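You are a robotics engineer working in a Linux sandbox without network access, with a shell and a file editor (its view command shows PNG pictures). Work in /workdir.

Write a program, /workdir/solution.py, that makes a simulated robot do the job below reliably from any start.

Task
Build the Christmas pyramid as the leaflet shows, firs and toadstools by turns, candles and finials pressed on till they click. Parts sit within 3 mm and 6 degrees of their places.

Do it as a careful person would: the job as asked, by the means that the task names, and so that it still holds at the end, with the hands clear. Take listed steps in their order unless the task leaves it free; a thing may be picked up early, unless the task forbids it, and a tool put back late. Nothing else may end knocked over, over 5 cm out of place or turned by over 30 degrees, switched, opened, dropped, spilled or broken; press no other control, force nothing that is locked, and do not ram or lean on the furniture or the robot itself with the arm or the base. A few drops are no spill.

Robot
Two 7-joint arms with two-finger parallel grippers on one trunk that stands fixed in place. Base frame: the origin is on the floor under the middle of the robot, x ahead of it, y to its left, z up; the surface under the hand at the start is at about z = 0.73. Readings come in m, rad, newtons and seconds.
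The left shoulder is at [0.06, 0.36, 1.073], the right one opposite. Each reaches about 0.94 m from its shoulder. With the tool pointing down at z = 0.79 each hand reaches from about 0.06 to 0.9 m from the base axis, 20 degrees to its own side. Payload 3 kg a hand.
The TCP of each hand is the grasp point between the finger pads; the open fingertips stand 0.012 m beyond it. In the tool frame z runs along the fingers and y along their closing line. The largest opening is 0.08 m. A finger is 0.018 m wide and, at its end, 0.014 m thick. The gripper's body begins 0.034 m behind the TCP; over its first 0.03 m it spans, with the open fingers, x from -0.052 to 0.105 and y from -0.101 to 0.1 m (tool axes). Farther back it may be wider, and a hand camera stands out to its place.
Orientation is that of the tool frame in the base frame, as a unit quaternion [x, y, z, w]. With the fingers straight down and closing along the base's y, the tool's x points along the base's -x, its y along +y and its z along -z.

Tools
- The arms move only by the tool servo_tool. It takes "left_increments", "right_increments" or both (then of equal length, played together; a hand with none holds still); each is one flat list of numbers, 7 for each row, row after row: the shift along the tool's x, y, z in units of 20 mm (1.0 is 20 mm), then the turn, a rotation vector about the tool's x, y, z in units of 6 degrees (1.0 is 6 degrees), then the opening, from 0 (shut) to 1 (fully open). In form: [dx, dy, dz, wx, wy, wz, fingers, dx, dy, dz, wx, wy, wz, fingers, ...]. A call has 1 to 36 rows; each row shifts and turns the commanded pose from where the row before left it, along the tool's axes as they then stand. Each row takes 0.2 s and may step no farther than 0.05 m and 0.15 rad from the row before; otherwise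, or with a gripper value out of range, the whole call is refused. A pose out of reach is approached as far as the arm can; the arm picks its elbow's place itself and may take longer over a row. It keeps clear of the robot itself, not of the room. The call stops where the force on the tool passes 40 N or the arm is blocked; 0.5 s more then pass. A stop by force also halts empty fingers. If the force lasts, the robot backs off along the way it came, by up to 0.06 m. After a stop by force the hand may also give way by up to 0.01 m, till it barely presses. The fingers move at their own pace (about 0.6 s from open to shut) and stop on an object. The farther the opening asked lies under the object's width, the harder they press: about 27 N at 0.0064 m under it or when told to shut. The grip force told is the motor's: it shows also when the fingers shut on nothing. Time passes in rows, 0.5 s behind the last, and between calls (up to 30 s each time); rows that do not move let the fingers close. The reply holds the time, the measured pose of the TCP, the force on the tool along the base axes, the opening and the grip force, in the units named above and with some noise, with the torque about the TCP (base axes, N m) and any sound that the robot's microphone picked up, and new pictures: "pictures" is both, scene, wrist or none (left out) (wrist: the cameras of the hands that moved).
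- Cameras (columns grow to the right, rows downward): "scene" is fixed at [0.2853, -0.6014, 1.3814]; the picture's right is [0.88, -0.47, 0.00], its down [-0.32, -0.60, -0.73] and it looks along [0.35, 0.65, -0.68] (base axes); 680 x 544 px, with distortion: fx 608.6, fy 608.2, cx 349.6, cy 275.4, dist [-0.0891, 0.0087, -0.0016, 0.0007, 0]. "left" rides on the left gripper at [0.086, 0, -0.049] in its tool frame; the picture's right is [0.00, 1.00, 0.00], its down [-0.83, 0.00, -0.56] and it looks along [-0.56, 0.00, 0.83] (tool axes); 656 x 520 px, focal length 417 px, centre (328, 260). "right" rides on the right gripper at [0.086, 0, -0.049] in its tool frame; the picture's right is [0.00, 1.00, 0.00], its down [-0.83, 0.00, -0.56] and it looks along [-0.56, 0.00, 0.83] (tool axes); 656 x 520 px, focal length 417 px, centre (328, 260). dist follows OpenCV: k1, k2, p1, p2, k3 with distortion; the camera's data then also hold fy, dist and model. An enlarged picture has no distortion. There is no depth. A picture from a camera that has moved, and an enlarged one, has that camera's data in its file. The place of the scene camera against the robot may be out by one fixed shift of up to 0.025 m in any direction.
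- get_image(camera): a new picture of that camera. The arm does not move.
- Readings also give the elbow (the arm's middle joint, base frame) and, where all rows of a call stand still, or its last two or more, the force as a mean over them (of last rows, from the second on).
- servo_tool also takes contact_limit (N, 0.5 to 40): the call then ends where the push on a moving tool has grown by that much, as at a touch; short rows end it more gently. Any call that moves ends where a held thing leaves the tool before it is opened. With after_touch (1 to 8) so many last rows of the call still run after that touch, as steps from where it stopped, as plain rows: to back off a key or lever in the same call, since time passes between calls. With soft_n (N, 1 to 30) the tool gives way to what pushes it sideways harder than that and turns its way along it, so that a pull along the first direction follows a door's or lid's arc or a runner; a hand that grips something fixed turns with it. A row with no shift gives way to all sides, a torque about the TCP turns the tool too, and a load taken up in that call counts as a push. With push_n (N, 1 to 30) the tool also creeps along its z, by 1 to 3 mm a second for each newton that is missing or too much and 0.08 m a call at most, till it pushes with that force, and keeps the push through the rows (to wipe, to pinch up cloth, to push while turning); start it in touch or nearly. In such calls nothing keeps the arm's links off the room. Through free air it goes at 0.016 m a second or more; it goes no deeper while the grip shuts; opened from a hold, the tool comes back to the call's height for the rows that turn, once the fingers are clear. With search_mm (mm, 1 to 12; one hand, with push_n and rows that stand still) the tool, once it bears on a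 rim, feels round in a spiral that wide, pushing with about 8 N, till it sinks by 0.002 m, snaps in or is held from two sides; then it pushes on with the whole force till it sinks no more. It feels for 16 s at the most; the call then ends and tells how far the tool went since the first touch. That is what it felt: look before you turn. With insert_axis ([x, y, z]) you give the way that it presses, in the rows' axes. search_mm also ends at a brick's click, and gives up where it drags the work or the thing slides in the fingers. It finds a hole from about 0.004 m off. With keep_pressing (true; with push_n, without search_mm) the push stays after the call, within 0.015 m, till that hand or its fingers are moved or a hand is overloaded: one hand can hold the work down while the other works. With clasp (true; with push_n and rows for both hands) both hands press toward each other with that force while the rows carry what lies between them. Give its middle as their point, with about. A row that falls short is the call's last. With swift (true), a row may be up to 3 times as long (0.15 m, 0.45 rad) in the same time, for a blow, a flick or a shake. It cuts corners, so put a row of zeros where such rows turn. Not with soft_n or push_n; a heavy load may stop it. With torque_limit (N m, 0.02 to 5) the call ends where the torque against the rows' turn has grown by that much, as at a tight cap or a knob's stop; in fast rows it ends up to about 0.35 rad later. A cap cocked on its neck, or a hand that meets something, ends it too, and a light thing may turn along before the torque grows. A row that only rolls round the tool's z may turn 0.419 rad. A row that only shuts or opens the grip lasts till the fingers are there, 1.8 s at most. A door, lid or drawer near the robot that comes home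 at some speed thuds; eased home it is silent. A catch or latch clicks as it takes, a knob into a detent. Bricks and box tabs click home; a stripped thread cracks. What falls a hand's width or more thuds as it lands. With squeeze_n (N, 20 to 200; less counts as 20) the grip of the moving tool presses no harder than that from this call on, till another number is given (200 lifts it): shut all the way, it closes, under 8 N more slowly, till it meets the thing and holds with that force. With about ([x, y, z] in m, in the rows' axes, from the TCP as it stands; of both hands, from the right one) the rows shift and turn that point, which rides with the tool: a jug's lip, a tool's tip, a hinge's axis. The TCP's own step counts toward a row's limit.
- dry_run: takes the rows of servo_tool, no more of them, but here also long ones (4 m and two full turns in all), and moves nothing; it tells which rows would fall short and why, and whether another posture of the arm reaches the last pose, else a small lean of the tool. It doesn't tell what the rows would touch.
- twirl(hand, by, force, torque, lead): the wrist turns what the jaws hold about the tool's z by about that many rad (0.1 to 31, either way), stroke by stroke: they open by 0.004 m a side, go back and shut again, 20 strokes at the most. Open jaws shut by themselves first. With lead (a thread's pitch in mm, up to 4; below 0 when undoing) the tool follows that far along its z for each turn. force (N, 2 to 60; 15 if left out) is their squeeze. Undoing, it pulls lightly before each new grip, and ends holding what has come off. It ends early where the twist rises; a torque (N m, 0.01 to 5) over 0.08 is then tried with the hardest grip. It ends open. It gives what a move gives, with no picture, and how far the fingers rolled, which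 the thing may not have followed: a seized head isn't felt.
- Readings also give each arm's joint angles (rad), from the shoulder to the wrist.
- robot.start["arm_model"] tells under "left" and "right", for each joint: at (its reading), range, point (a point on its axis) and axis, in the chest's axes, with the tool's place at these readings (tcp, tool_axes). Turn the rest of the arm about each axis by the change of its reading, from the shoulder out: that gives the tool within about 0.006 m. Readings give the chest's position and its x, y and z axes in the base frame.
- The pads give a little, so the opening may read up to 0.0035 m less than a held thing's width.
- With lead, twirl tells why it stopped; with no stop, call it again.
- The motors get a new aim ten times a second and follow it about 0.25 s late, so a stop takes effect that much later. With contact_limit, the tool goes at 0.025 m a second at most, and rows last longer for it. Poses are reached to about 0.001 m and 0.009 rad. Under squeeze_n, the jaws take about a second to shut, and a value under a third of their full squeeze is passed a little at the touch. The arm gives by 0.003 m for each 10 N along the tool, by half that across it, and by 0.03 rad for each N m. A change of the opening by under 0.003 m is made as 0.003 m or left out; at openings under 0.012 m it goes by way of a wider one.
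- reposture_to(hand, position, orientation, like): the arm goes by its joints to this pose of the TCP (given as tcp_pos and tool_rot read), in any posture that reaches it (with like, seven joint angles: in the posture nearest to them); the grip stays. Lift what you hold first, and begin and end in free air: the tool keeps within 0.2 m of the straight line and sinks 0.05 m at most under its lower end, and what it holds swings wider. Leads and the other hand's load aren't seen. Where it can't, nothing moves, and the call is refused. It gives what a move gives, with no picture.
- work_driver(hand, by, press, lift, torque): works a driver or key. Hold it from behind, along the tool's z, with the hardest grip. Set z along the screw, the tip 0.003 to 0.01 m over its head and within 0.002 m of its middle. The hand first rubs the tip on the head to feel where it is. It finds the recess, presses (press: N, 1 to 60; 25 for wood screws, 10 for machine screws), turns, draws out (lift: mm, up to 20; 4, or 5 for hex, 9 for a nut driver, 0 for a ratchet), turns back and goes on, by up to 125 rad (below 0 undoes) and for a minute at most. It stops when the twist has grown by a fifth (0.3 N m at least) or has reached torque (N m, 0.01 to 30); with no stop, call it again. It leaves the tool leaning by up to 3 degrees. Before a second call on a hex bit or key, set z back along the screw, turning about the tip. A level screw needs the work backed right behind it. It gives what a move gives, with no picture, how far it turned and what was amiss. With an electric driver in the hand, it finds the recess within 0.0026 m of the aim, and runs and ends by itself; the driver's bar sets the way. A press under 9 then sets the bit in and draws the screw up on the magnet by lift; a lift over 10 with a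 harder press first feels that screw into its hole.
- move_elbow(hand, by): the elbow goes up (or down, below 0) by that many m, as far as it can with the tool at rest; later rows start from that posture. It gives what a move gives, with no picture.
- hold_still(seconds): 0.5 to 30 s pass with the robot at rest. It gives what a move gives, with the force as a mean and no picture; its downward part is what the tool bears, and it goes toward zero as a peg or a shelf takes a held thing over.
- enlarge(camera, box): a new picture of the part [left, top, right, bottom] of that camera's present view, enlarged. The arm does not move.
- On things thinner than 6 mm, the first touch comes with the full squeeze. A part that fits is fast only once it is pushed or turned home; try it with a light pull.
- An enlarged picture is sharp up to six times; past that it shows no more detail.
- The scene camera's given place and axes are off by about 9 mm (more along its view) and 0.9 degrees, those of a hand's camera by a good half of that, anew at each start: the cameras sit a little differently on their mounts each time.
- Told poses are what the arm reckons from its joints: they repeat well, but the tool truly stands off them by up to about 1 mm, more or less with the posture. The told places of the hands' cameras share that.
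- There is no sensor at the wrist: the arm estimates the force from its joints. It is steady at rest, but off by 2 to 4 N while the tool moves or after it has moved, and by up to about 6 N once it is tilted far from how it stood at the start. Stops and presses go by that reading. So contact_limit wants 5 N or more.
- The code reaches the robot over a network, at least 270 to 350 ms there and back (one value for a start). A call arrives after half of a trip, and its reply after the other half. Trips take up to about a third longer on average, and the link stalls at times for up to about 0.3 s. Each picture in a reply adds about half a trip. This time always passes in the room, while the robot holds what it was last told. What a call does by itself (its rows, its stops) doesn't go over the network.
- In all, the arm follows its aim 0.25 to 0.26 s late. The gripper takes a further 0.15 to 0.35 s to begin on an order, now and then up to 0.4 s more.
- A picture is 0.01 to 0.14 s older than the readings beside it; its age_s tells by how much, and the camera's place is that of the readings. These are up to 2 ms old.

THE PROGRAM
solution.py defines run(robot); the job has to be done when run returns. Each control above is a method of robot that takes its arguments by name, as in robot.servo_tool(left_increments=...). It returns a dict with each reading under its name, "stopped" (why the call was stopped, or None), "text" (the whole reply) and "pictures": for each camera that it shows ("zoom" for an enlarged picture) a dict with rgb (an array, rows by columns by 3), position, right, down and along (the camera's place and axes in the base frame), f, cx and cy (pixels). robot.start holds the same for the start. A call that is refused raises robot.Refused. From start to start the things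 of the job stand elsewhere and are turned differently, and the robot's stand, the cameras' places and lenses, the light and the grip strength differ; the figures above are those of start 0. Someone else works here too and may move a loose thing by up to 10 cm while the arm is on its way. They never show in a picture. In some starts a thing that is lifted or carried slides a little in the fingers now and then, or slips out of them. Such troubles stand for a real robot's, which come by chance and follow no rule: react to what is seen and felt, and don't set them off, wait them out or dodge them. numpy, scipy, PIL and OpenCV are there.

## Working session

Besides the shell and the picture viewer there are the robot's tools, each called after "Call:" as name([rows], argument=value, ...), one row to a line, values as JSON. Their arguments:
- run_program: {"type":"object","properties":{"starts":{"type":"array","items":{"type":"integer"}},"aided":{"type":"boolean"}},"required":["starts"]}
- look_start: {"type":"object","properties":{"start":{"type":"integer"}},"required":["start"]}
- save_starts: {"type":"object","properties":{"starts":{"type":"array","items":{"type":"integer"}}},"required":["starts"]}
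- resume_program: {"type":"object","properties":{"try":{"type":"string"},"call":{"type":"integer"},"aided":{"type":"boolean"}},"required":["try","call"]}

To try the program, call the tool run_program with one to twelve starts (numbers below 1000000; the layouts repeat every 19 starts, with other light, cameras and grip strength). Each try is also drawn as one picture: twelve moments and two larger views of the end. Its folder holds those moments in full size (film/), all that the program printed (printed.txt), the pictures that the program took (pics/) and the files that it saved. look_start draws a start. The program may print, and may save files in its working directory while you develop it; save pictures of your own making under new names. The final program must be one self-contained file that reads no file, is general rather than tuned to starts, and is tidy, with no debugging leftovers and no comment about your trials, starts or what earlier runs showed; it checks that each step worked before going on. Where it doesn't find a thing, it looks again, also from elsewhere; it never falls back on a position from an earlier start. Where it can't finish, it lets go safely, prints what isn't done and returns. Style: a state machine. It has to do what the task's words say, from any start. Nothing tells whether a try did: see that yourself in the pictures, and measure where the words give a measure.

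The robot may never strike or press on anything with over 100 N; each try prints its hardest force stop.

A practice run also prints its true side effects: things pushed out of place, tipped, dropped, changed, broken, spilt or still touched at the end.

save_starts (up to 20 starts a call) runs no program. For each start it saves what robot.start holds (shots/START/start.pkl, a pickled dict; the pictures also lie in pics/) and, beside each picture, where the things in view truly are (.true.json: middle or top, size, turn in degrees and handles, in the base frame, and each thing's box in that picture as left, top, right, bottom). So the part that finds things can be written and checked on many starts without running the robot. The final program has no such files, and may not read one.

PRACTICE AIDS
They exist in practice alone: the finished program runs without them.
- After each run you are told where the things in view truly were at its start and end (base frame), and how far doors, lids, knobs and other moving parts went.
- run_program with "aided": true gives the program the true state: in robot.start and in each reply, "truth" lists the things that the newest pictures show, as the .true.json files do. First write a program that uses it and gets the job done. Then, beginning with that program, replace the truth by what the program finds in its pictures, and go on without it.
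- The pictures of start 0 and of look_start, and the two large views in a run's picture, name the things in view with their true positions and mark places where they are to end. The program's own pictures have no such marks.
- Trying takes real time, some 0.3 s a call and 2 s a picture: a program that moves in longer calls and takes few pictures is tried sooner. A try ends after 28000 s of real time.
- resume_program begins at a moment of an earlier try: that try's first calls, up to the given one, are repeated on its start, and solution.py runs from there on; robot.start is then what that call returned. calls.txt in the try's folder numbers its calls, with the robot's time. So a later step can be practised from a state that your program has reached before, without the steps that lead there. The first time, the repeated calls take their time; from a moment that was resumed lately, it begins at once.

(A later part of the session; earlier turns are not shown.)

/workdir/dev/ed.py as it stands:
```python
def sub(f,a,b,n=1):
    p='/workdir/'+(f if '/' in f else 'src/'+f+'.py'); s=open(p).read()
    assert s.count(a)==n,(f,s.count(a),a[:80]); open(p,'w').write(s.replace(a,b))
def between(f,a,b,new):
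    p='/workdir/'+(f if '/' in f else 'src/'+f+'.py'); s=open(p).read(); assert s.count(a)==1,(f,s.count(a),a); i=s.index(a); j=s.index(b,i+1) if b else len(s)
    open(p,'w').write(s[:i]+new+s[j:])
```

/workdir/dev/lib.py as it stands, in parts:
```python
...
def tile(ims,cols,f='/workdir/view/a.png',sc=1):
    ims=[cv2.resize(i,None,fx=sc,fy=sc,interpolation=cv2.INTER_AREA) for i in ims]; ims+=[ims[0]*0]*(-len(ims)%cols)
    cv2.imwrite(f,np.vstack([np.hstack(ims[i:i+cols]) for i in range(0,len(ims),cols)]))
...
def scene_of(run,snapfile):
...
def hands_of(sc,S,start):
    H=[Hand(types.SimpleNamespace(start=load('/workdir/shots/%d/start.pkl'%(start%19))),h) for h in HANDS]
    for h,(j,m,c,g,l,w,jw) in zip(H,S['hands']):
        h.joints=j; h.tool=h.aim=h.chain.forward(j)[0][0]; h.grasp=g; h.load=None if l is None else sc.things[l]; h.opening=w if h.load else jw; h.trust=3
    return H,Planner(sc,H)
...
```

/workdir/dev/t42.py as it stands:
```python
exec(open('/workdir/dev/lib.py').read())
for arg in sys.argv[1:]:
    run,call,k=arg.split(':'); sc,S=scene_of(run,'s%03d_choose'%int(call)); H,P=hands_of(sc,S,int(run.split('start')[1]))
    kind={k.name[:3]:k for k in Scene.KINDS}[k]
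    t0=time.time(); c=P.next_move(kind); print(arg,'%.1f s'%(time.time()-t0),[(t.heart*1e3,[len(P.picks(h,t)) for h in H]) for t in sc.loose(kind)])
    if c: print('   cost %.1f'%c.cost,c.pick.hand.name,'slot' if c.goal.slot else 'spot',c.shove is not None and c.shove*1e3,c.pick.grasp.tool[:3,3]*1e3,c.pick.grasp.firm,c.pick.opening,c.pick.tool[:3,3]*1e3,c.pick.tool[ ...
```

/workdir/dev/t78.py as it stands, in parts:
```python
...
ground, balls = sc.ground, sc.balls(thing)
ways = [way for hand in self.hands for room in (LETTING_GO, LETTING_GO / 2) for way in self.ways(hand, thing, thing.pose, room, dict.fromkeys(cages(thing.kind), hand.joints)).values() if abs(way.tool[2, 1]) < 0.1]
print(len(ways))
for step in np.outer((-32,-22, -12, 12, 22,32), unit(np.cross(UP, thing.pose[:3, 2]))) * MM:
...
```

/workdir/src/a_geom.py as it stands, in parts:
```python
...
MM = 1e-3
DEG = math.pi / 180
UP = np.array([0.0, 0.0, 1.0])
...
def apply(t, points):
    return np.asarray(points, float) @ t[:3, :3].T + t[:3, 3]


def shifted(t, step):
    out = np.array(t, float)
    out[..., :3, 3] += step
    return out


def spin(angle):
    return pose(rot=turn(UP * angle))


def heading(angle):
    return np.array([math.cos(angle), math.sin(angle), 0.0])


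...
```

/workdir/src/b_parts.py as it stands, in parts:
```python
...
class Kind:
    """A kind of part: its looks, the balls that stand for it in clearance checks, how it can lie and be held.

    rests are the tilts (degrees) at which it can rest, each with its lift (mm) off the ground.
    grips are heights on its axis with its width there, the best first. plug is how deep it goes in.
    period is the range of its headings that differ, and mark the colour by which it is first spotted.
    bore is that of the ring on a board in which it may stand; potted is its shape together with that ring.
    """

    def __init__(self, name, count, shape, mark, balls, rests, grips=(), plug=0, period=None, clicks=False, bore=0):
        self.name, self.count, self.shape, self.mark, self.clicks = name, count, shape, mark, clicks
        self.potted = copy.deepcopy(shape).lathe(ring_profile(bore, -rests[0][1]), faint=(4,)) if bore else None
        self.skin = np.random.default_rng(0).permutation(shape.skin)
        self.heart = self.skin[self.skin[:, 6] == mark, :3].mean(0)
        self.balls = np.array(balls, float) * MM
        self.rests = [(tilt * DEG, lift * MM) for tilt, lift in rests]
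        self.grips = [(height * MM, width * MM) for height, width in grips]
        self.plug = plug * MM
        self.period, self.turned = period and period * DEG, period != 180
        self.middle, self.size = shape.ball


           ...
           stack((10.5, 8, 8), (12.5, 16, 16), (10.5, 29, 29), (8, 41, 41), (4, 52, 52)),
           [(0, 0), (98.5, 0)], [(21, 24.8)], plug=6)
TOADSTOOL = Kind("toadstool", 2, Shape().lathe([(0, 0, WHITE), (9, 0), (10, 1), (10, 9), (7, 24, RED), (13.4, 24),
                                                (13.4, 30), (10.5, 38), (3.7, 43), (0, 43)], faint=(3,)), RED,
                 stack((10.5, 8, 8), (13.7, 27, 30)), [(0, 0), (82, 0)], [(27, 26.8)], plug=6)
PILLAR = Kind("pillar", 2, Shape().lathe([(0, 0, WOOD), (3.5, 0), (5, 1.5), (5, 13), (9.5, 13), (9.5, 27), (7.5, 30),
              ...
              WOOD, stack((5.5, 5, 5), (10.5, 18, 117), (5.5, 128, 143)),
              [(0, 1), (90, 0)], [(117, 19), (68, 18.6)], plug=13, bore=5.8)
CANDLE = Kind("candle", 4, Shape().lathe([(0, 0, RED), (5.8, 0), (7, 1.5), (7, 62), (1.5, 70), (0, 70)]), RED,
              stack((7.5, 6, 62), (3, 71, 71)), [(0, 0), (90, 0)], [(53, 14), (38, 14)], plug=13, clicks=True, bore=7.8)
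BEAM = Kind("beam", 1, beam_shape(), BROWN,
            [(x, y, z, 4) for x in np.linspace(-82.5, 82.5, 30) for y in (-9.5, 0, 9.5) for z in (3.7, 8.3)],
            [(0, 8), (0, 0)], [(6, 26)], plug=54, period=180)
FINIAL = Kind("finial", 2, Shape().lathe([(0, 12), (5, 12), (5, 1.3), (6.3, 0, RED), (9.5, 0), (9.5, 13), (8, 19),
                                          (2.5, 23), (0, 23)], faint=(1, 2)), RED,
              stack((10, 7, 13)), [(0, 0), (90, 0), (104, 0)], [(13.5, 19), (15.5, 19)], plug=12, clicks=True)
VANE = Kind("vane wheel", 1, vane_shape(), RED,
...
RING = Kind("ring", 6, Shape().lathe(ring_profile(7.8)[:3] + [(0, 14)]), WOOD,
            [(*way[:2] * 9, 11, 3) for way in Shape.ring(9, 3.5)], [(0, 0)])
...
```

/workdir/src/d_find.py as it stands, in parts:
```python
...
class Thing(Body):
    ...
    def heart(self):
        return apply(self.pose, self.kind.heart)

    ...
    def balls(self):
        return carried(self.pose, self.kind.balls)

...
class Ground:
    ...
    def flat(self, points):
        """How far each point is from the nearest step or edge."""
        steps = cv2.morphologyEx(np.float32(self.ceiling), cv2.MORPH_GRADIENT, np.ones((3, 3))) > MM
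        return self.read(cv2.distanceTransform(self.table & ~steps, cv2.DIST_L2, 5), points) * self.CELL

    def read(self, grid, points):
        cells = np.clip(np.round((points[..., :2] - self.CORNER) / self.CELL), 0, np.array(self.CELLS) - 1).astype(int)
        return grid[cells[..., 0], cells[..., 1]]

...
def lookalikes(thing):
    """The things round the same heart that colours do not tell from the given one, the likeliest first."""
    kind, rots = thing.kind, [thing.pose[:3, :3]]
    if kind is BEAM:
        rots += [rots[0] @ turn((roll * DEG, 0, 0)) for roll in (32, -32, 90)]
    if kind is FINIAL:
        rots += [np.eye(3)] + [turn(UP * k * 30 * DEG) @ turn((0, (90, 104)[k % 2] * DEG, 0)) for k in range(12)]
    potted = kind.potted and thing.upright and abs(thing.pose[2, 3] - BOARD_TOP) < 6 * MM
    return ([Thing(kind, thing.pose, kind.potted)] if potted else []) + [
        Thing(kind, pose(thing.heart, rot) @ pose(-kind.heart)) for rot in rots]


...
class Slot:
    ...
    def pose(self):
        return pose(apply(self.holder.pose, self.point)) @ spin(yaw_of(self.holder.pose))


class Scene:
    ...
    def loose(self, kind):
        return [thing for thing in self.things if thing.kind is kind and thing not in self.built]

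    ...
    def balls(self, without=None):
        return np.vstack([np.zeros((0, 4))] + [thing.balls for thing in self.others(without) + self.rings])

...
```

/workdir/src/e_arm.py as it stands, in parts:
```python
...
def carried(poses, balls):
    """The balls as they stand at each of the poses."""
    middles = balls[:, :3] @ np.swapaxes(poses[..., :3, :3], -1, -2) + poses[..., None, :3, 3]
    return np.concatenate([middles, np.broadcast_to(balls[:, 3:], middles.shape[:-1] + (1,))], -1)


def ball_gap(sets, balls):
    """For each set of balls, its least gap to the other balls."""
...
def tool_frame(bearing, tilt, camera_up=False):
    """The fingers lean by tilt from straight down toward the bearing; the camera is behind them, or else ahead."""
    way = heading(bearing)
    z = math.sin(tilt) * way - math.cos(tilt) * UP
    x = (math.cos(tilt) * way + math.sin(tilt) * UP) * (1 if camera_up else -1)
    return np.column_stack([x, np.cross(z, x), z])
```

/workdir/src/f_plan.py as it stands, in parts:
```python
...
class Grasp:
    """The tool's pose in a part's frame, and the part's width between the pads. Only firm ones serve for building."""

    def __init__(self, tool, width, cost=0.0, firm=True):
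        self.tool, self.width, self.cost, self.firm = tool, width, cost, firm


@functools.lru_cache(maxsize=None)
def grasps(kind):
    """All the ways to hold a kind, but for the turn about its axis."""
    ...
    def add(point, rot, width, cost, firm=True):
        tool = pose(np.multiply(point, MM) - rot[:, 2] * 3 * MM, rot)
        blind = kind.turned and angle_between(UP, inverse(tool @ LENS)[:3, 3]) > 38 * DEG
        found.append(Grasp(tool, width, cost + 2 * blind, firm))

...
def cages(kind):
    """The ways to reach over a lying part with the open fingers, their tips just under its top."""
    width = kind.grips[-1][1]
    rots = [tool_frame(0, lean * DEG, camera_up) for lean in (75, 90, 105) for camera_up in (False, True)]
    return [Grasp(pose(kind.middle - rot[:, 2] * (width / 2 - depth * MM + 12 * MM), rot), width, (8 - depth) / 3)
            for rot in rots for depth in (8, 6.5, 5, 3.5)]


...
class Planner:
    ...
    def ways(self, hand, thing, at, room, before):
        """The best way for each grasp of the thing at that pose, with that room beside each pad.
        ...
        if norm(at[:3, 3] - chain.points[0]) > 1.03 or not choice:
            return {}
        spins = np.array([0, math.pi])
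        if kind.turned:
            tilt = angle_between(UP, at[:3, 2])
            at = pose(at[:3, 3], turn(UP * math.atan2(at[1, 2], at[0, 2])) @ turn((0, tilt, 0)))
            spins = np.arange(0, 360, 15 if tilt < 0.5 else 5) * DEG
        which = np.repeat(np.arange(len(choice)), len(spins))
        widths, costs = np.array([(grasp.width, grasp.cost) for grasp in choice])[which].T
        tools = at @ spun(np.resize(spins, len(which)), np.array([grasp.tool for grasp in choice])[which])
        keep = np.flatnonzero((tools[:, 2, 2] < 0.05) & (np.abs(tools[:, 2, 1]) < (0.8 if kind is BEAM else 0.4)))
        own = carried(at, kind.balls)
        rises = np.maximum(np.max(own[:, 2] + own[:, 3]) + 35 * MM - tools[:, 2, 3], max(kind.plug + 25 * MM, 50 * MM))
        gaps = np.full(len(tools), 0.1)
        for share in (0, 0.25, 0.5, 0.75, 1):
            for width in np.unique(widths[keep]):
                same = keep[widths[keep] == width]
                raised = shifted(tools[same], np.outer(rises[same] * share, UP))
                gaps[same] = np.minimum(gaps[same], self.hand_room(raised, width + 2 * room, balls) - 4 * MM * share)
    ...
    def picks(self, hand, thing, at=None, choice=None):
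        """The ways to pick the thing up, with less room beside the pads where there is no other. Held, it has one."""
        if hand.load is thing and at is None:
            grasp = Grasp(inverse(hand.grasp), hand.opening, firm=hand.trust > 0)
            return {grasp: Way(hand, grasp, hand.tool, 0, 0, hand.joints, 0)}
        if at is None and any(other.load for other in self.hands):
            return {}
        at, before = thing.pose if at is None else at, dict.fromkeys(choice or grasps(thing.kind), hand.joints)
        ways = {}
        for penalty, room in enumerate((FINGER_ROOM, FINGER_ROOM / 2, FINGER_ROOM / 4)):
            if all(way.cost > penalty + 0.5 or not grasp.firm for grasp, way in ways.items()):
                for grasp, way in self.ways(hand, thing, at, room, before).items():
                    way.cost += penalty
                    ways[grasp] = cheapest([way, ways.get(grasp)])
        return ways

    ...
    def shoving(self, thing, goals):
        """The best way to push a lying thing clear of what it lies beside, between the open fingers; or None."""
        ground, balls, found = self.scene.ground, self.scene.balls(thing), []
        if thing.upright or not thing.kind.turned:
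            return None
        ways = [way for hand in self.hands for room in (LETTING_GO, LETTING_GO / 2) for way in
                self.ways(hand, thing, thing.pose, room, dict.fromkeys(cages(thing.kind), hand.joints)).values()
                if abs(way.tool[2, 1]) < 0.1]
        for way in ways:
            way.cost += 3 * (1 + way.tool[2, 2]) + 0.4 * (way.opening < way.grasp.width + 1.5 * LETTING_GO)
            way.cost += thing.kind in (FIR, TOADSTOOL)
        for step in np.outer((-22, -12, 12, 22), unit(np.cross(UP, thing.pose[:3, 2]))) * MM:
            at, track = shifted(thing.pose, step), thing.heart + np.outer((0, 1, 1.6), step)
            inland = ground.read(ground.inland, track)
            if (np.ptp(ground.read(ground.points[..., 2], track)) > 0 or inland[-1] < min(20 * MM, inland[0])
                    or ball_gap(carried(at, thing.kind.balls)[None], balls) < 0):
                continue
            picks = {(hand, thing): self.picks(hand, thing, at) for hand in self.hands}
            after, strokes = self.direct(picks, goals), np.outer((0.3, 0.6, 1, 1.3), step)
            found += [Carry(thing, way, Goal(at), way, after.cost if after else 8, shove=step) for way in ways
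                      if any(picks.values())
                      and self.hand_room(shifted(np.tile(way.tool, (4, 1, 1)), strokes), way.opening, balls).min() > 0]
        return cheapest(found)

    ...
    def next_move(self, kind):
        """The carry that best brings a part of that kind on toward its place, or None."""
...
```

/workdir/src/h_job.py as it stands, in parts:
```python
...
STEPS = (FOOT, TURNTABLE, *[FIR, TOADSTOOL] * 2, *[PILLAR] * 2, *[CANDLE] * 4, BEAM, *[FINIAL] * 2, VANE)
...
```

```bash
cd /workdir && export OMP_NUM_THREADS=1 OPENBLAS_NUM_THREADS=1 && cat > /tmp/e.py <<'EOF'
exec(open('dev/ed.py').read())
sub('f_plan','''    """The tool's pose in a part's frame, and the part's width between the pads. Only firm ones serve for building."""

    def __init__(self, tool, width, cost=0.0, firm=True):
        self.tool, self.width, self.cost, self.firm = tool, width, cost, firm
''','''    """The tool's pose in a part's frame, and the part's width between the pads.

    Only firm ones serve for building. slant is how far the fingers' closing line may be off the level.
    """

    def __init__(self, tool, width, cost=0.0, firm=True, slant=0.4):
        self.tool, self.width, self.cost, self.firm, self.slant = tool, width, cost, firm, slant
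''')
sub('f_plan','''found.append(Grasp(tool, width, cost + 2 * blind, firm))''','''found.append(Grasp(tool, width, cost + 2 * blind, firm, 0.8 if kind is BEAM else 0.4))''')
sub('f_plan','''    if kind is FINIAL:
        for out in (0, 3, 5.5):
''','''    for (height, width), lean, camera_up in itertools.product(kind.makeshifts, (60, 90, 120), (False, True)):
        for out in (0, 3, 5.5):
            add((-out, 0, height / MM), tool_frame(0, lean * DEG, camera_up), width, 1.5 + 0.1 * out, False)
    if kind is FINIAL:
        for out in (0, 3, 5.5):
''')
sub('f_plan','''    return [Grasp(pose(kind.middle - rot[:, 2] * (width / 2 - depth * MM + 12 * MM), rot), width, (8 - depth) / 3)
            for rot in rots for depth in (8, 6.5, 5, 3.5)]''','''    return [Grasp(pose(kind.middle + UP * along * MM - rot[:, 2] * (width / 2 - depth * MM + 12 * MM), rot), width,
                  (8 - depth) / 3 + abs(along) / 10, slant=0.1)
            for rot in rots for depth in (8, 6.5, 5, 3.5) for along in (0, -5, 5)]''')
sub('f_plan','''        widths, costs = np.array([(grasp.width, grasp.cost) for grasp in choice])[which].T''','''        widths, costs, slants = np.array([(grasp.width, grasp.cost, grasp.slant) for grasp in choice])[which].T''')
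sub('f_plan','''(np.abs(tools[:, 2, 1]) < (0.8 if kind is BEAM else 0.4)))''','''(np.abs(tools[:, 2, 1]) < slants))''')
sub('f_plan','''dict.fromkeys(cages(thing.kind), hand.joints)).values()
                if abs(way.tool[2, 1]) < 0.1]''','''dict.fromkeys(cages(thing.kind), hand.joints)).values()]''')
sub('f_plan','''(-22, -12, 12, 22)''','''(-32, -22, -12, 12, 22, 32)''')
sub('f_plan','''firm=hand.trust > 0)''','''firm=hand.trust > 0, slant=0.8 if thing.kind is BEAM else 0.4)''')
sub('b_parts','''    grips are heights on its axis with its width there, the best first. plug is how deep it goes in.
''','''    grips are heights on its axis with its width there, the best first; makeshifts are more of them, which only
    serve to move it to a better spot. plug is how deep it goes in.
''')
sub('b_parts','''    def __init__(self, name, count, shape, mark, balls, rests, grips=(), plug=0, period=None, clicks=False, bore=0):
''','''    def __init__(self, name, count, shape, mark, balls, rests, grips=(), makeshifts=(), plug=0, period=None,
                 clicks=False, bore=0):
''')
sub('b_parts','''        self.grips = [(height * MM, width * MM) for height, width in grips]
''','''        self.grips, self.makeshifts = np.multiply(grips, MM), np.multiply(makeshifts, MM)
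''')
sub('b_parts','''[(21, 24.8)], plug=6)''','''[(21, 24.8)], [(4, 20), (37, 21)], plug=6)''')
sub('b_parts','''[(27, 26.8)], plug=6)''','''[(27, 26.8)], [(6, 20)], plug=6)''')
sub('b_parts','''[(117, 19), (68, 18.6)], plug=13''','''[(117, 19), (68, 18.6)], [(20, 19), (42, 19.6), (94, 19.6)], plug=13''')
sub('b_parts','''[(53, 14), (38, 14)], plug=13, clicks=True, bore=7.8)''','''[(53, 14), (38, 14)], [(16, 14)],
              plug=13, clicks=True, bore=7.8)''')
sub('b_parts','''[(13.5, 19), (15.5, 19)], plug=12, clicks=True)''','''[(13.5, 19), (15.5, 19)], [(3, 19), (8, 19)],
              plug=12, clicks=True)''')
EOF
cp -r src /tmp/src_v2; python3 /tmp/e.py; awk 'length>120' src/*.py; grep -n "grips" src/*.py; python3 dev/t42.py 028_start308:246:fin
```

```text
            grasp = Grasp(inverse(hand.grasp), hand.opening, firm=hand.trust > 0, slant=0.8 if thing.kind is BEAM else 0.4)
src/b_parts.py:76:    grips are heights on its axis with its width there, the best first; makeshifts are more of them, which only
src/b_parts.py:82:    def __init__(self, name, count, shape, mark, balls, rests, grips=(), makeshifts=(), plug=0, period=None,
src/b_parts.py:90:        self.grips, self.makeshifts = np.multiply(grips, MM), np.multiply(makeshifts, MM)
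src/f_plan.py:30:    for (rank, (height, width)), (lean, camera_up) in itertools.product(enumerate(kind.grips), leans):
src/f_plan.py:58:    width = kind.grips[-1][1]
028_start308:246:fin 8.2 s [(array([ 717. , -150. ,  750.4]), [4, 16])]
   cost 4.5 right spot [-9.1 30.7  0. ] [-13.   0.   3.] True 0.027 [ 709.6 -151.1  763.6] [ 2.6 -0.1 -9.7]
```

```bash
cd /workdir && export OMP_NUM_THREADS=1 OPENBLAS_NUM_THREADS=1 && cat > /tmp/e.py <<'EOF'
exec(open('dev/ed.py').read())
sub('f_plan',''', firm, 0.8 if kind is BEAM else 0.4))''',''', firm))''')
sub('f_plan',''', slant=0.8 if thing.kind is BEAM else 0.4)''',''')''')
sub('f_plan','''(np.abs(tools[:, 2, 1]) < slants))''','''(np.abs(tools[:, 2, 1]) < slants * (2 if kind is BEAM else 1)))''')
EOF
python3 /tmp/e.py; awk 'length>120' src/*.py; grep -h "moved by\|someone\|Someone" runs/02[5-8]*/*.txt | head -20; ls runs/028_start308 | grep -v "^v\|^s[0-9]"; ls runs | tail -30
```

```text
calls.txt
film
film.png
ground.pkl
log.txt
pics
printed.txt
solution.py
023_start199
023_start202
023_start203
023_start209
023_start210
024_start212
024_start213
024_start214
024_start216
024_start217
024_start219
025_start105
025_start205
025_start207
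025_start208
025_start219
025_start49
026_start304
026_start305
026_start306
026_start307
026_start318
026_start320
027_start320
028_start308
028_start309
028_start310
028_start311
028_start312
028_start313
```

```bash
cd /workdir && cat dev/hook.py dev/t50.py; sed -n 330,588p src/d_find.py
```

```text
# ---- development hooks (not part of the final program)
import pickle, time, os, zlib, traceback
LOG=open('log.txt','w'); NV=[0]; TRUTH={}; JOB=[None]
np.set_printoptions(precision=1,suppress=True,linewidth=200)
def log(*a): print(*a,file=LOG,flush=True)
class Spy:
    def __init__(s,r): s.r=r; s.start=r.start; s.Refused=r.Refused; s.n=0; s.t=0; s.truth=r.start.get('truth')
    def __getattr__(s,name):
        f=getattr(s.r,name)
        def g(**k):
            try: r=f(**k)
            except s.Refused as e: s.n+=1; log('   REFUSED',name,e); raise
            s.n+=1; s.t=r.get('t',s.t)
            if r.get('truth'): s.truth=r['truth']
            h=k.get('hand') or ('left' if 'left_increments' in k else 'right')
            if name=='servo_tool':
                extra=[l for l in r['text'].split('\n') if not l.startswith(('t:','left','right','chest','truth','stopped'))]
                log('   #%d servo %s rows %d lim %s -> z %.1f F %s open %.1f'%(s.n,h[0],len(k[h+'_increments'])//7,k.get('contact_limit') or k.get('push_n') and 'FEEL',r[h+'_tcp_pos'][2]*1e3-730,r[h+'_force'],r[h+'_opening']*1e3),(r.get('stopped') or '')[:160 if k.get('push_n') else 75],extra or '')
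            elif name=='reposture_to': log('   #%d swing %s'%(s.n,h[0]),np.array(r[h+'_tcp_pos'])*1e3,'qerr %.2f'%np.abs(np.array(k['like'])-r[h+'_joint angles']).max(),'open %.1f'%(r[h+'_opening']*1e3),r.get('stopped') or '')
            return r
        return g
_vinit=View.__init__
def vinit(self,picture,opening,mount=np.eye(4),cast=None,bias=np.zeros(3)):
    _vinit(self,picture,opening,mount,cast,bias); NV[0]+=1; self.n=NV[0]; j=JOB[0]
    if j:
        pic=dict(picture); pic['rgb']=cv2.imencode('.png',np.asarray(picture['rgb']),[cv2.IMWRITE_PNG_COMPRESSION,1])[1]
        pickle.dump(dict(pic=pic,opening=opening,mount=mount,cast=cast,bias=bias,truth=j.robot.truth,call=j.robot.n),open('v%03d.pkl'%self.n,'wb'))
View.__init__=vinit
KN={'pyramid foot':FOOT,'pyramid turntable':TURNTABLE,'little fir':FIR,'toadstool':TOADSTOOL,'cross beam':BEAM,'turned pillar':PILLAR,'vane wheel':VANE,'red finial':FINIAL,'pyramid candle':CANDLE}
def err(t):
    c=apply(t.pose,t.kind.middle); tt=[x for x in JOB[0].robot.truth or () if KN.get(x['name']) is t.kind]
    if not tt: return ''
    x=min(tt,key=lambda x:norm(c-x['centre'])); return 'err %s tilt %.0f/%d z0 %.0f'%((c-x['centre'])*1e3,angle_between(UP,t.pose[:3,2])/DEG,x['tilt'],x['foot_top_z'][0]*1e3-730)
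def snap(j):
    sc=j.scene
    return dict(things=[(t.kind.name,t.pose,t in sc.built,t.slot and (sc.things.index(t.slot.holder),t.slot.point,t.slot.number)) for t in sc.things],built=[sc.things.index(t) for t in sc.built],potted=[t.shape is t.kind.potted for t in sc.things],rings=[r.pose for r in sc.rings],fast=[t.fast for t in sc.things],
        bias=[h.bias for h in j.hands],hands=[(h.joints,h.mount,h.cast,h.grasp,h.load and h.load in sc.things and sc.things.index(h.load),h.width,h.jaws) for h in j.hands],middle=j.middle,hand=j.hands.index(j.hand),view=NV[0],call=j.robot.n)
def wrap_state(name):
    f=getattr(Job,name)
    def g(self):
        t0=time.process_time(); log('%s t=%.0f call %d view %d'%(name.upper(),self.robot.t,self.robot.n,NV[0]))
        if self.scene and self.scene.things: pickle.dump(snap(self),open('s%03d_%s.pkl'%(self.robot.n,name),'wb'))
        known=list(self.scene.things) if self.scene else []
        try: r=f(self)
        except Trouble as e: log('  TROUBLE',e); raise
        if name in('search','review','inspect'): log('    forgot',[t.kind.name for t in known if t not in self.scene.things],'missing',[k.name for k in self.scene.missing()])
        if name=='survey': g_=self.scene.ground; pickle.dump(zlib.compress(pickle.dumps(g_.__dict__)),open('ground.pkl','wb'))
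        if name in('survey','search','review','inspect'):
            for t in self.scene.things:
              if name=='survey' or t not in known or t.score<0.6: log('    ',t.kind.name,'%.2f'%t.score,t.pose[:3,3]*1e3,'axis',t.pose[:3,2]*10,err(t))
        if name=='choose' and self.carry and r in(self.approach,self.convey):
            c=self.carry; log('  plan',c.thing.kind.name,c.pick.hand.name,'cost %.1f'%c.cost,'twist %.0f'%(c.twist/DEG),'slot' if c.goal.slot else 'spot' if c.shove is None else 'SHOVE %s'%(c.shove*1e3),'tilts %.0f/%.0f'%(angle_between(-UP,c.pick.tool[:3,2])/DEG,angle_between(-UP,c.place.tool[:3,2])/DEG),'up' if c.place.tool[2,0]>0 else 'low','at',c.pick.grasp.tool[:3,3]*1e3,'open %.0f'%(c.pick.opening*1e3))
        if name in('approach','check'): log('  ',self.carry.thing.kind.name,err(self.carry.thing))
        if name=='check' and self.carry.goal.slot: t=self.carry.thing; log('   off slot',(t.pose[:3,3]-self.carry.goal.slot.pose[:3,3])*1e3)
        if time.process_time()-t0>2: log('   cpu %.1f'%(time.process_time()-t0))
        return r
    g.__name__=name; setattr(Job,name,g)
for _n in 'orient survey review search choose approach lower shove grip twist lift convey aim insert press tamp release check recover inspect give_up finish'.split():
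    if hasattr(Job,_n): wrap_state(_n)
_refit=refit
def refit(thing,view,*a,**k):
    p0=thing.pose; q=_refit(thing,view,*a,**k); d=inverse(view.tool)@thing.pose@inverse(p0)@view.tool
    log('    refit v%d q %.2f'%(view.n,q),d[:3,3]*1e3,rotvec(d[:3,:3])/DEG,err(thing)); return q
_sight=Scene.sight
def sight(self,view):
    QS.clear(); p0=self.built[0].pose; r=_sight(self,view); f=self.built[0]
    log('    sight v%d %s q %.2f'%(view.n,r,max(QS)),(f.pose[:3,3]-p0[:3,3])*1e3,err(f),*['tt lean %s yaw %.0f'%(t.pose[:2,2]*178,yaw_of(t.pose)/DEG) for t in self.placed(TURNTABLE)]); return r
Scene.sight=sight
QS=[]; _fp=Scene.fit_pyramid
def fp(self,*a): r=_fp(self,*a); QS.append(r[0]); return r
Scene.fit_pyramid=fp
_confirm=Search.confirm
def confirm(self,start,rough=False,**k):
    t=_confirm(self,start,rough,**k)
    if not rough: log('    confirm %s v%s score %.2f moved'%(t.kind.name,[v.n for v in self.views],t.score),(t.heart-start.heart)*1e3,'potted'*(t.shape is t.kind.potted))
    return t
Search.confirm=confirm
_observe=Job.observe
def observe(self):
    _observe(self); h=self.hand
    if self.carry.goal.slot: log('    lag',(h.aim-h.tool)[:3,3]*1e3,'off',(h.tool@h.grasp-self.wanted(0)@h.grasp)[:3,3]*1e3)
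Job.observe=observe
_height=Job.height
def height(self): h=_height(self); log('    height %.1f'%(h*1e3)); return h
Job.height=height
def run(robot):
    j=Job(Spy(robot)); JOB[0]=j; t0=time.time()
    if RESUME:
        j.scene=Scene(Ground.__new__(Ground)); j.scene.ground.__dict__=pickle.loads(zlib.decompress(RESUME['ground'])); j.planner=Planner(j.scene,j.hands); S=RESUME['snap']
        K={k.name:k for k in Scene.KINDS}; j.scene.things=[Thing(K[n],p) for n,p,_,_ in S['things']]; j.scene.built=[j.scene.things[i] for i in S['built']]
        for t,(_,_,_,sl) in zip(j.scene.things,S['things']): t.slot=sl and Slot(j.scene.things[sl[0]],sl[1]/MM,sl[2])
        for h,(_,m,c,g,l,w,jw) in zip(j.hands,S['hands']): h.mount,h.cast,h.grasp,h.width,h.jaws,h.view=m,c,g,w,jw,None; h.load=None if l is None else j.scene.things[l]
        for h,b in zip(j.hands,S.get('bias',())): h.bias=b
        for t,p in zip(j.scene.things,S.get('potted',())): t.shape=t.kind.potted if p else t.shape
        for k,t in enumerate(j.scene.things): t.score=1; t.fast=S['fast'][k] if 'fast' in S else t.fast or t in j.scene.built; t.pose=pose(t.pose[:3,3],turn(rotvec(t.pose[:3,:3])))
        j.scene.ground.offboard=cv2.distanceTransform(1-j.scene.ground.boards,cv2.DIST_L2,5)*Ground.CELL
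        j.scene.rings=[Thing(RING,p) for p in S.get('rings',())]
        j.middle=S['middle']; j.hand=j.hands[S['hand']]; j.orient=j.choose
    if STOP_AFTER:
        ch=j.choose
        def choose():
            return None if len(j.scene.built)>=STOP_AFTER else ch()
        j.choose=choose
        if RESUME: j.orient=choose
    try: j.run()
    except Exception: log(traceback.format_exc()); print(traceback.format_exc()[-700:])
    print('sim %.0f real %.0f cpu %.0f calls %d views %d '%(j.robot.t,time.time()-t0,time.process_time(),j.robot.n,NV[0]))
exec(open('/workdir/dev/lib.py').read())
run=sys.argv[1]; name=sys.argv[2]
last=None
for f in sorted(glob.glob('/workdir/runs/%s/v*.pkl'%run)):
    d=load(f); t=[(np.round(np.array(x['centre'])*1e3,1).tolist(),x['tilt']) for x in d['truth'] or () if name in x['name']]
    if t and t!=last: print(f[-7:-4],d['call'],t)
    last=t or last

    def __init__(self, ground):
        self.ground, self.things, self.built, self.rings, self.ghosts = ground, [], [], [], []
        self.sway = np.zeros(3)

    def loose(self, kind):
        return [thing for thing in self.things if thing.kind is kind and thing not in self.built]

    def placed(self, *kinds):
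        return [thing for thing in self.built if thing.kind in kinds]

    def others(self, thing):
        return [other for other in self.things if other is not thing]

    def balls(self, without=None):
        return np.vstack([np.zeros((0, 4))] + [thing.balls for thing in self.others(without) + self.rings])

    def riders(self, thing):
        """A built part with all that it carries."""
        borne = [other for other in self.built[1:] if other.slot.holder is thing]
        return [thing] + [rider for other in borne for rider in self.riders(other)]

    def move(self, thing, motion):
        for rider in self.riders(thing):
            rider.pose = motion @ rider.pose

    def twist(self, angle):
        turntable = self.placed(TURNTABLE)[0]
        self.move(turntable, turntable.pose @ spin(angle) @ inverse(turntable.pose))

    def forget(self, thing):
        lost = self.riders(thing)
        self.things = [other for other in self.things if other not in lost]
        self.built = [other for other in self.built if other not in lost]

    def missing(self):
        return [kind for kind in self.KINDS if sum(thing.kind is kind for thing in self.things) < kind.count]

    def slots(self, kind):
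        """The free places for that kind. Firs and toadstools take the turntable's seats by turns."""
        holder, points = PLACES.get(kind, (None, ()))
        slots = [Slot(thing, point, number) for thing in self.placed(holder) for number, point in enumerate(points)]
        for thing in self.placed(FIR, TOADSTOOL) if kind in (FIR, TOADSTOOL) else ():
            slots = [slot for slot in slots if (slot.number - thing.slot.number) % 2 == (thing.kind is not kind)]
        return [slot for slot in slots
                if all(norm(slot.pose[:3, 3] - thing.pose[:3, 3]) > 0.02 for thing in self.placed(kind))]

    def beam_target(self, over_rod):
        """Where the beam has to be, seen from above, to go over the rod's tip or over the tenons."""
        low, high = (apply(pillar.pose, UP * PILLAR_TOP * MM) for pillar in self.placed(PILLAR))
        middle = self.placed(TURNTABLE)[0].pose[:3, 3] + self.sway if over_rod else (low + high) / 2
        height = (low + high)[2] / 2 - (PILLAR_TOP - SHOULDER) * MM
        return pose((*middle[:2], height)) @ spin(math.atan2(high[1] - low[1], high[0] - low[0]))

    def straighten(self):
        """Sets the built parts to their exact places on the foot."""
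        self.built[0].pose = levelled(self.built[0].pose)
        for thing in self.built[1:]:
            thing.pose = pose(thing.slot.pose[:3, 3]) @ spin(yaw_of(thing.pose))

    def restore(self, poses):
        for thing, at in zip(self.built, poses):
            thing.pose = at

    def follow_lean(self, view):
        """Tips the turntable in its bearing to where the view shows it."""
        turntable = self.placed(TURNTABLE)[0]
        leans = turntable.pose @ nudged(np.mgrid[:1, :1, :1, -2.4:2.5:0.6, -2.4:2.5:0.6, :1])
        scores = edge_scores(turntable, [view], leans, self.things) - norm(leans[:, :2, 2])
        self.move(turntable, leans[np.argmax(scores)] @ inverse(turntable.pose))

    def follow_shift(self, view):
        """Shifts the whole pyramid to where the view shows it."""
        steps = nudged(np.mgrid[-6:7:1.5, -6:7:1.5, -4:5, :1, :1, :1])
        scores = sum(edge_scores(thing, [view], steps @ thing.pose, self.things, 2.5)
                     for thing in self.placed(FOOT, PILLAR, CANDLE, BEAM))
        self.move(self.built[0], steps[np.argmax(scores - norm(steps[:, :3, 3]))])

    def fit_pyramid(self, view, start, reach=4 * MM, follow=None):
        """Fits the built parts to the view from the start poses on; gives the quality and their poses.

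        Only a view that shows the foot tells how the pyramid is turned.
        """
        self.restore(start)
        self.straighten()
        foot, lean = self.built[0], 0.2 if self.placed(BEAM) else 0.7
        yaw = 3 if foot.exposure(view, self.others(foot)) > 0.1 else 0.1
        if follow:
            follow(view)
        plays = [([part], Play(part.pose, (0.2, 0.2, 2), (2, 2, 0))) for part in self.built if not part.fast]
        plays += [(self.riders(part), Play(part.pose, (0.2, 0.2, 0), (0.4, 0.4, 0))) for part in self.placed(PILLAR)]
        plays += [(self.riders(part), Play(part.pose, 0, (lean, lean, 5))) for part in self.placed(TURNTABLE)]
        plays += [(self.built, Play(foot.pose, (4, 4, 1), (0.15, 0.15, yaw)))]
        fit = Fit([(thing, view) for thing in self.built], plays, self.things, reach)
        return fit.quality(*self.built), [thing.pose for thing in self.built]

    def seen_twist(self, view):
        """By how much the turntable has to be turned to agree clearly better with the view's edges."""
        turntable, angles = self.placed(TURNTABLE)[0], np.arange(-44, 45, 4) * DEG
        riders, scores = self.riders(turntable)[:5], []
        screens = [thing for thing in self.things if thing not in riders]
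        for motion in turntable.pose @ spun(angles) @ inverse(turntable.pose):
            bodies = [Body(rider.shape, motion @ rider.pose) for rider in riders]
            scores.append(sum(edge_scores(body, [view], body.pose[None], screens + bodies, 1)[0] for body in bodies))
        return angles[np.argmax(scores)] * (max(scores) > scores[len(angles) // 2] + 0.02)

    def sight(self, view):
        """Fits the pyramid to the view; tells whether it stands about where it was thought to."""
        before, wobbly = [thing.pose for thing in self.built], bool(self.placed(TURNTABLE)) and not self.placed(BEAM)
        quality, poses = self.fit_pyramid(view, before)

        def attempt(*details):
            return max((quality, poses), self.fit_pyramid(view, *details), key=lambda fit: fit[0])

        if quality < (0.75 if wobbly else 0.93):
            quality, poses = attempt(before, 3 * MM, self.follow_shift)
        if quality < 0.6:
            quality, poses = attempt(before, 9 * MM)
        if wobbly and quality < 0.88:
            quality, poses = attempt(poses, 4 * MM, self.follow_lean)
        if self.placed(TURNTABLE) and (len(self.placed(FIR, TOADSTOOL)) < 2 or quality < 0.8):
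            self.restore(poses)
            angle = self.seen_twist(view)
            if angle:
                self.twist(angle)
                quality, poses = attempt([thing.pose for thing in self.built], 4 * MM, wobbly and self.follow_lean)
        self.restore(poses if quality > 0.45 else before)
        if wobbly and quality > 0.7:
            self.note_sway(view)
        return quality > 0.45

    def note_sway(self, view):
        """Keeps track of the rod's tip while it shows, since the beam will hide it from the hand that carries it."""
        turntable = self.placed(TURNTABLE)[0]
        tip = apply(turntable.pose, UP * ROD_TOP * MM)
        if view.inside(view.project(tip)) and unhidden(tip[None], view.eye, self.others(turntable) + view.screens)[0]:
            self.sway += ((tip - turntable.pose[:3, 3]) * (1, 1, 0) - self.sway) / 2

    def settle(self, thing):
        """Puts a thing that stands nearly as it can rest exactly so."""
        floor = self.ground.read(self.ground.points[..., 2], thing.pose[:3, 3])
        for tilt, lift in thing.kind.rests:
            if not tilt and thing.pose[2, 2] > math.cos(8 * DEG) and abs(thing.pose[2, 3] - floor - lift) < 4 * MM:
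                middle = apply(thing.pose, thing.kind.middle)
                thing.pose = pose((*middle[:2], floor + lift)) @ spin(yaw_of(thing.pose))

    def brinking(self):
        """The finials that lie so near the edge of a board that a jolt would roll them off it."""
        def on_board(thing, step):
            return self.ground.read(self.ground.boards, thing.heart + unit(np.cross(UP, thing.pose[:3, 2])) * step)

        return [thing for thing in self.loose(FINIAL) if not thing.upright and on_board(thing, 0)
                and not (on_board(thing, 11 * MM) and on_board(thing, -11 * MM))]

    def spots(self, search, near=None, within=0.0):
        """Points on which the searched kind may lie: on the ground, the foot and the turntable, and in its places."""
        spots = [self.ground.spots(search.pitch)] + [slot.pose[None, :3, 3] for slot in self.slots(search.kind)]
        for thing in self.placed(FOOT, TURNTABLE):
            radius, top = (0.092, FOOT_TOP) if thing.kind is FOOT else (0.054, DISC_TOP)
            spots.append(self.ground.spots(search.pitch, thing.pose[:3, 3], radius))
            spots[-1][:, 2] = thing.pose[2, 3] + top * MM
        spots = np.vstack(spots)
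        return spots if near is None else spots[norm(spots[:, :2] - near[:2]) < within]

    def unlikely(self, point):
        """Whether a part was looked for there in vain before, or the point is far from the boards and the foot."""
        feet = [thing.heart for thing in self.things if thing.kind is FOOT]
        far = feet and norm(point - feet[0]) > 0.25 and self.ground.read(self.ground.offboard, point) > 0.11
        return far or any(norm(point - ghost) < 0.02 for ghost in self.ghosts)

    def adopt(self, thing, found):
        """Takes over what has been seen of a loose thing, and of the ring in which it stands."""
        thing.pose, thing.shape = found.pose, found.shape
        if thing.shape is thing.kind.potted:
            self.rings = [ring for ring in self.rings if norm(ring.pose[:3, 3] - thing.pose[:3, 3]) > 0.02]
            self.rings.append(Thing(RING, levelled(thing.pose, BOARD_TOP)))

    def close_look(self, thing, view):
        """Finds a loose thing and the rings beside it anew in a view from near by; tells whether it shows there."""
        search = Search(thing.kind, [view], self.others(thing))
        found = search.confirm(thing, leaning=0.5 if thing.pose[2, 2] > math.cos(1.5 * DEG) else 4)
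        rivals = [search.confirm(thing, rough=True)] if found.score < 0.7 or thing.kind is FINIAL else []
        if max(rival.score for rival in rivals + [found]) < 0.55:
            rivals.append(search.best(self.spots(search, thing.heart, 0.13), thing.kind.rests, 0.65))
        for rival in filter(None, rivals):
            if rival.score > found.score + 0.08:
                found = rival
        if found.score < 0.45:
            return False
        self.adopt(thing, found)
        for ring in self.rings:
            if norm(ring.heart - thing.heart) < 0.06 and thing.shape is not thing.kind.potted:
                Fit([(ring, view)], [([ring], Play(ring.pose, (2, 2, 0), 0))], self.things)
        return True

    def follow_twist(self, views):
        """Turns the turntable to where the views show its figures."""
        figures, angles = self.placed(FIR, TOADSTOOL), np.arange(-180, 180, 3) * DEG
        if figures:
            axis, known = figures[0].slot.holder.pose, [thing for thing in self.things if thing not in figures]
            odds = sum(Search(figure.kind, views, known).evidence(axis @ spun(angles) @ inverse(axis) @ figure.pose, 70)
                       for figure in figures)
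            best = np.argmax(odds - 0.15 * np.minimum(np.abs(angles), 0.7))
            if odds[best] > 0:
                self.twist(angles[best])

    def revise(self, thing, views, known):
        """Checks a thing against the views, if they show it. A pyramid that has been shifted is followed."""
        search = Search(thing.kind, views, [other for other in known if other is not thing])
        if thing.kind is LEAFLET or thing.kind.clicks and thing.fast or search.votes(thing.pose[None], 200)[1][0] < 0.9:
            return
        found = search.confirm(thing)
        if thing in self.built[:1]:
            if found.score < 0.5:
                search = Search(FOOT, views, [other for other in known if other not in self.built])
                found = search.best(self.ground.spots(search.pitch, thing.heart, 0.15), FOOT.rests, 0.3) or found
            if found.score > 0.3:
                self.move(thing, matched(thing.pose, found.pose, False) @ inverse(thing.pose))
                self.straighten()
        elif thing.slot:
            agreed, shown = np.ravel(search.votes(thing.pose[None], 200, known))
            misfit = found.score < 0.5 or norm(found.heart - thing.heart) > 7 * MM
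            if misfit and shown > 0.6 and agreed < 0.25 * shown:
                self.forget(thing)
        elif found.score < 0.6:
            self.forget(thing)
        else:
            self.settle(found)
            self.adopt(thing, found)

    def take_stock(self, views, held=None, leaning=False):
        """Brings the things up to date with the views: drops those that are gone and looks for those missing."""
        for thing in dict.fromkeys(self.built + self.things):
            if thing in self.others(held):
                self.revise(thing, views, self.others(held))
            if thing in self.built[:1]:
                self.follow_twist(views)
        for kind in self.KINDS:
            while kind in self.missing():
                search = Search(kind, views, self.others(held))
                leans = [(tilt * DEG, 0) for tilt in (20, 40, 60, 75, 120, 180) if leaning and kind.plug]
                found = search.best(self.spots(search), kind.rests + leans, unlikely=self.unlikely)
                if not found:
                    break
                self.settle(found)
                self.adopt(found, found)
                self.things.append(found)

    def seated(self, kind):
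        """A loose thing of that kind that sits in a free place, with that place; or None."""
        for thing, slot in itertools.product(self.loose(kind), self.slots(kind)):
            distance, angle = apart(thing.pose, matched(thing.pose, slot.pose, kind.turned))
            if distance < (6 if kind.clicks else 3) * MM and angle < (9 if kind.clicks else 5) * DEG:
                return thing, slot
        return None

    def build_in(self, thing, slot):
        thing.slot = slot
        self.built.append(thing)
```

```bash
cd /workdir && export OMP_NUM_THREADS=1 OPENBLAS_NUM_THREADS=1 && cat > dev/t79.py <<'EOF'
exec(open('/workdir/dev/lib.py').read())
seed=int(sys.argv[1]); N=int(sys.argv[2]); rng=np.random.default_rng(seed)
runs=[r.split('/')[-1] for r in sorted(glob.glob('/workdir/runs/02[1-8]_*')) if len(glob.glob(r+'/s*_choose.pkl'))>15 and glob.glob(r+'/ground.pkl')]
def case(rng):
    run=runs[rng.integers(len(runs))]; fs=sorted(glob.glob('/workdir/runs/%s/s*_choose.pkl'%run)); f=fs[rng.integers(len(fs))].split('/')[-1][:-4]
    sc,S=scene_of(run,f); H,P=hands_of(sc,S,int(run.split('start')[1]))
    if any(h.load for h in H) or not sc.built or len(sc.built)>=len(STEPS): return None
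    kind=STEPS[len(sc.built)]; L=[t for t in sc.loose(kind)]
    if not L: return None
    t=L[rng.integers(len(L))]
    if t.shape is kind.potted: return None
    for o in L:
        if o is not t: o.kind=RING if False else o.kind; o.failures=collections.defaultdict(lambda:0)
    g=sc.ground; p0=t.pose.copy(); tries=0
    for _ in range(200):
        step=heading(rng.uniform(0,7))*rng.uniform(.03,.10); h=apply(p0,kind.heart)
        at=pose(h+step)@spin(rng.uniform(-.6,.6))@pose(-h)@p0
        b=carried(at,kind.balls); fl=g.read(g.points[...,2],b[:,:3])
        low=apply(at,kind.shape.corners); 
        if np.ptp(g.read(g.points[...,2],low))>0 or g.read(g.inland,low).min()<.01: continue
        at=shifted(at,UP*(g.read(g.points[...,2],low)[0]-low[:,2].min()))
        b=carried(at,kind.balls); gap=ball_gap(b[None],sc.balls(t))[0]
        if gap<0 or g.gap(b[None])[0]<-2.5*MM: continue
        tries+=1
        if gap<12*MM or g.flat(b[:,:3]).min()<.02: break
    else: return None
    t.pose=at; others=[o for o in L if o is not t]; loose=sc.loose; sc.loose=lambda k:[t] if k is kind else loose(k)
    return run,f,sc,H,P,t,gap,tries
if __name__=='__main__':
  for n in range(N):
    r=np.random.default_rng(seed*1000+n); c=None
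    while not c: c=case(r)
    run,f,sc,H,P,t,gap,tries=c; t0=time.time(); m=P.next_move(t.kind)
    print(seed*1000+n,run,f,t.kind.name,'up' if t.upright else 'lying','gap %.0f tries %d'%(gap*1e3,tries),'%.0fs'%(time.time()-t0),'NONE %s'%(t.heart*1e3) if not m else 'cost %.1f %s %s'%(m.cost,'twist' if m.twist else 'slot' if m.goal.slot else 'spot' if m.shove is None else 'shove','' if m.pick.grasp.firm else 'soft'),flush=True)
EOF
(timeout 540 python3 dev/t79.py 1 150 > /tmp/mc1.txt 2>&1 &); timeout 540 python3 dev/t79.py 2 150 > /tmp/mc2.txt 2>&1; cat /tmp/mc1.txt /tmp/mc2.txt | wc -l; grep -h "NONE\|Error" /tmp/mc[12].txt; cat /tmp/mc[12].txt | awk '{print $4,$5,$(NF-1),$NF}' | sed 's/[0-9.]\+//g' | sort | uniq -c
```

```text
260
1043 025_start49 s057_choose toadstool lying gap 3 tries 2 1s NONE [634.2 228.1 744.3]
2021 026_start307 s215_choose finial lying gap 1 tries 1 1s NONE [ 660.6 -218.   749.6]
2036 024_start219 s206_choose beam up gap 27 tries 1 0s NONE [602.5 327.9 736. ]
2050 024_start213 s224_choose finial lying gap 11 tries 1 1s NONE [ 780.1 -197.6  749.5]
2060 026_start306 s203_choose finial lying gap 5 tries 8 1s NONE [ 698.7 -337.4  749.5]
2084 025_start207 s239_choose finial lying gap 2 tries 3 0s NONE [ 709.1 -307.1  750.4]
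2142 024_start219 s224_choose finial lying gap 1 tries 1 3s NONE [714.7 -57.4 749.5]
      1 beam up  ]
     25 beam up  slot
      1 beam up  spot
     25 finial lying  shove
     29 finial lying  slot
      1 finial lying  spot
      5 finial lying - ]
      2 finial lying spot soft
     16 fir lying  slot
      5 fir lying  twist
     34 fir up  slot
      7 fir up  twist
      3 fir up spot soft
      1 toadstool lying  ]
      2 toadstool lying  shove
     16 toadstool lying  slot
      6 toadstool lying  spot
      4 toadstool lying  twist
      6 toadstool lying spot soft
     34 toadstool up  slot
      3 toadstool up  twist
      3 turntable lying  slot
     31 turntable up  slot
```

```bash
cd /workdir && export OMP_NUM_THREADS=1 OPENBLAS_NUM_THREADS=1 && cat > dev/t80.py <<'EOF'
import sys
ids=[int(a) for a in sys.argv[1:]]; sys.argv=['',0,0]; __name__='x'
exec(open('/workdir/dev/t79.py').read())
ims=[]
for i in ids:
    r=np.random.default_rng(i); c=None
    while not c: c=case(r)
    run,f,sc,H,P,t,gap,tries=c; g=sc.ground; k=2.0
    X,Y=np.mgrid[-100:100:1/k,-100:100:1/k]*MM; pts=np.dstack([X+t.heart[0],Y+t.heart[1],X*0]); z=g.read(g.ceiling,pts)
    im=cv2.cvtColor(np.uint8(np.clip(60+(z-.73)*6000,0,255)),cv2.COLOR_GRAY2BGR)
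    for balls,col in((sc.balls(t),(0,255,255)),(t.balls,(0,0,255))):
        for b in balls: cv2.circle(im,tuple(np.int32(((b[1::-1]-t.heart[1::-1])/MM+100)*k).tolist()),int(b[3]/MM*k),col,1)
    cv2.putText(im,str(i),(5,20),0,.7,(0,255,0),2); ims.append(im)
    m=P.next_move(t.kind)
    print(i,t.kind.name,[len(P.picks(h,t)) for h in H],t.kind.turned and [len(P.ways(h,t,t.pose,2*MM,dict.fromkeys(cages(t.kind),h.joints))) for h in H],m and '%.1f'%m.cost)
tile(ims,4)
EOF
python3 dev/t80.py 1043 2021 2036 2050 2060 2084 2142
```

```text
1043 toadstool [0, 0] [0, 0] None
2021 finial [0, 0] [0, 4] None
2036 beam [0, 0] False None
2050 finial [0, 0] [0, 4] None
2060 finial [0, 0] [0, 0] None
2084 finial [0, 0] [0, 0] None
2142 finial [0, 0] [0, 0] None
```

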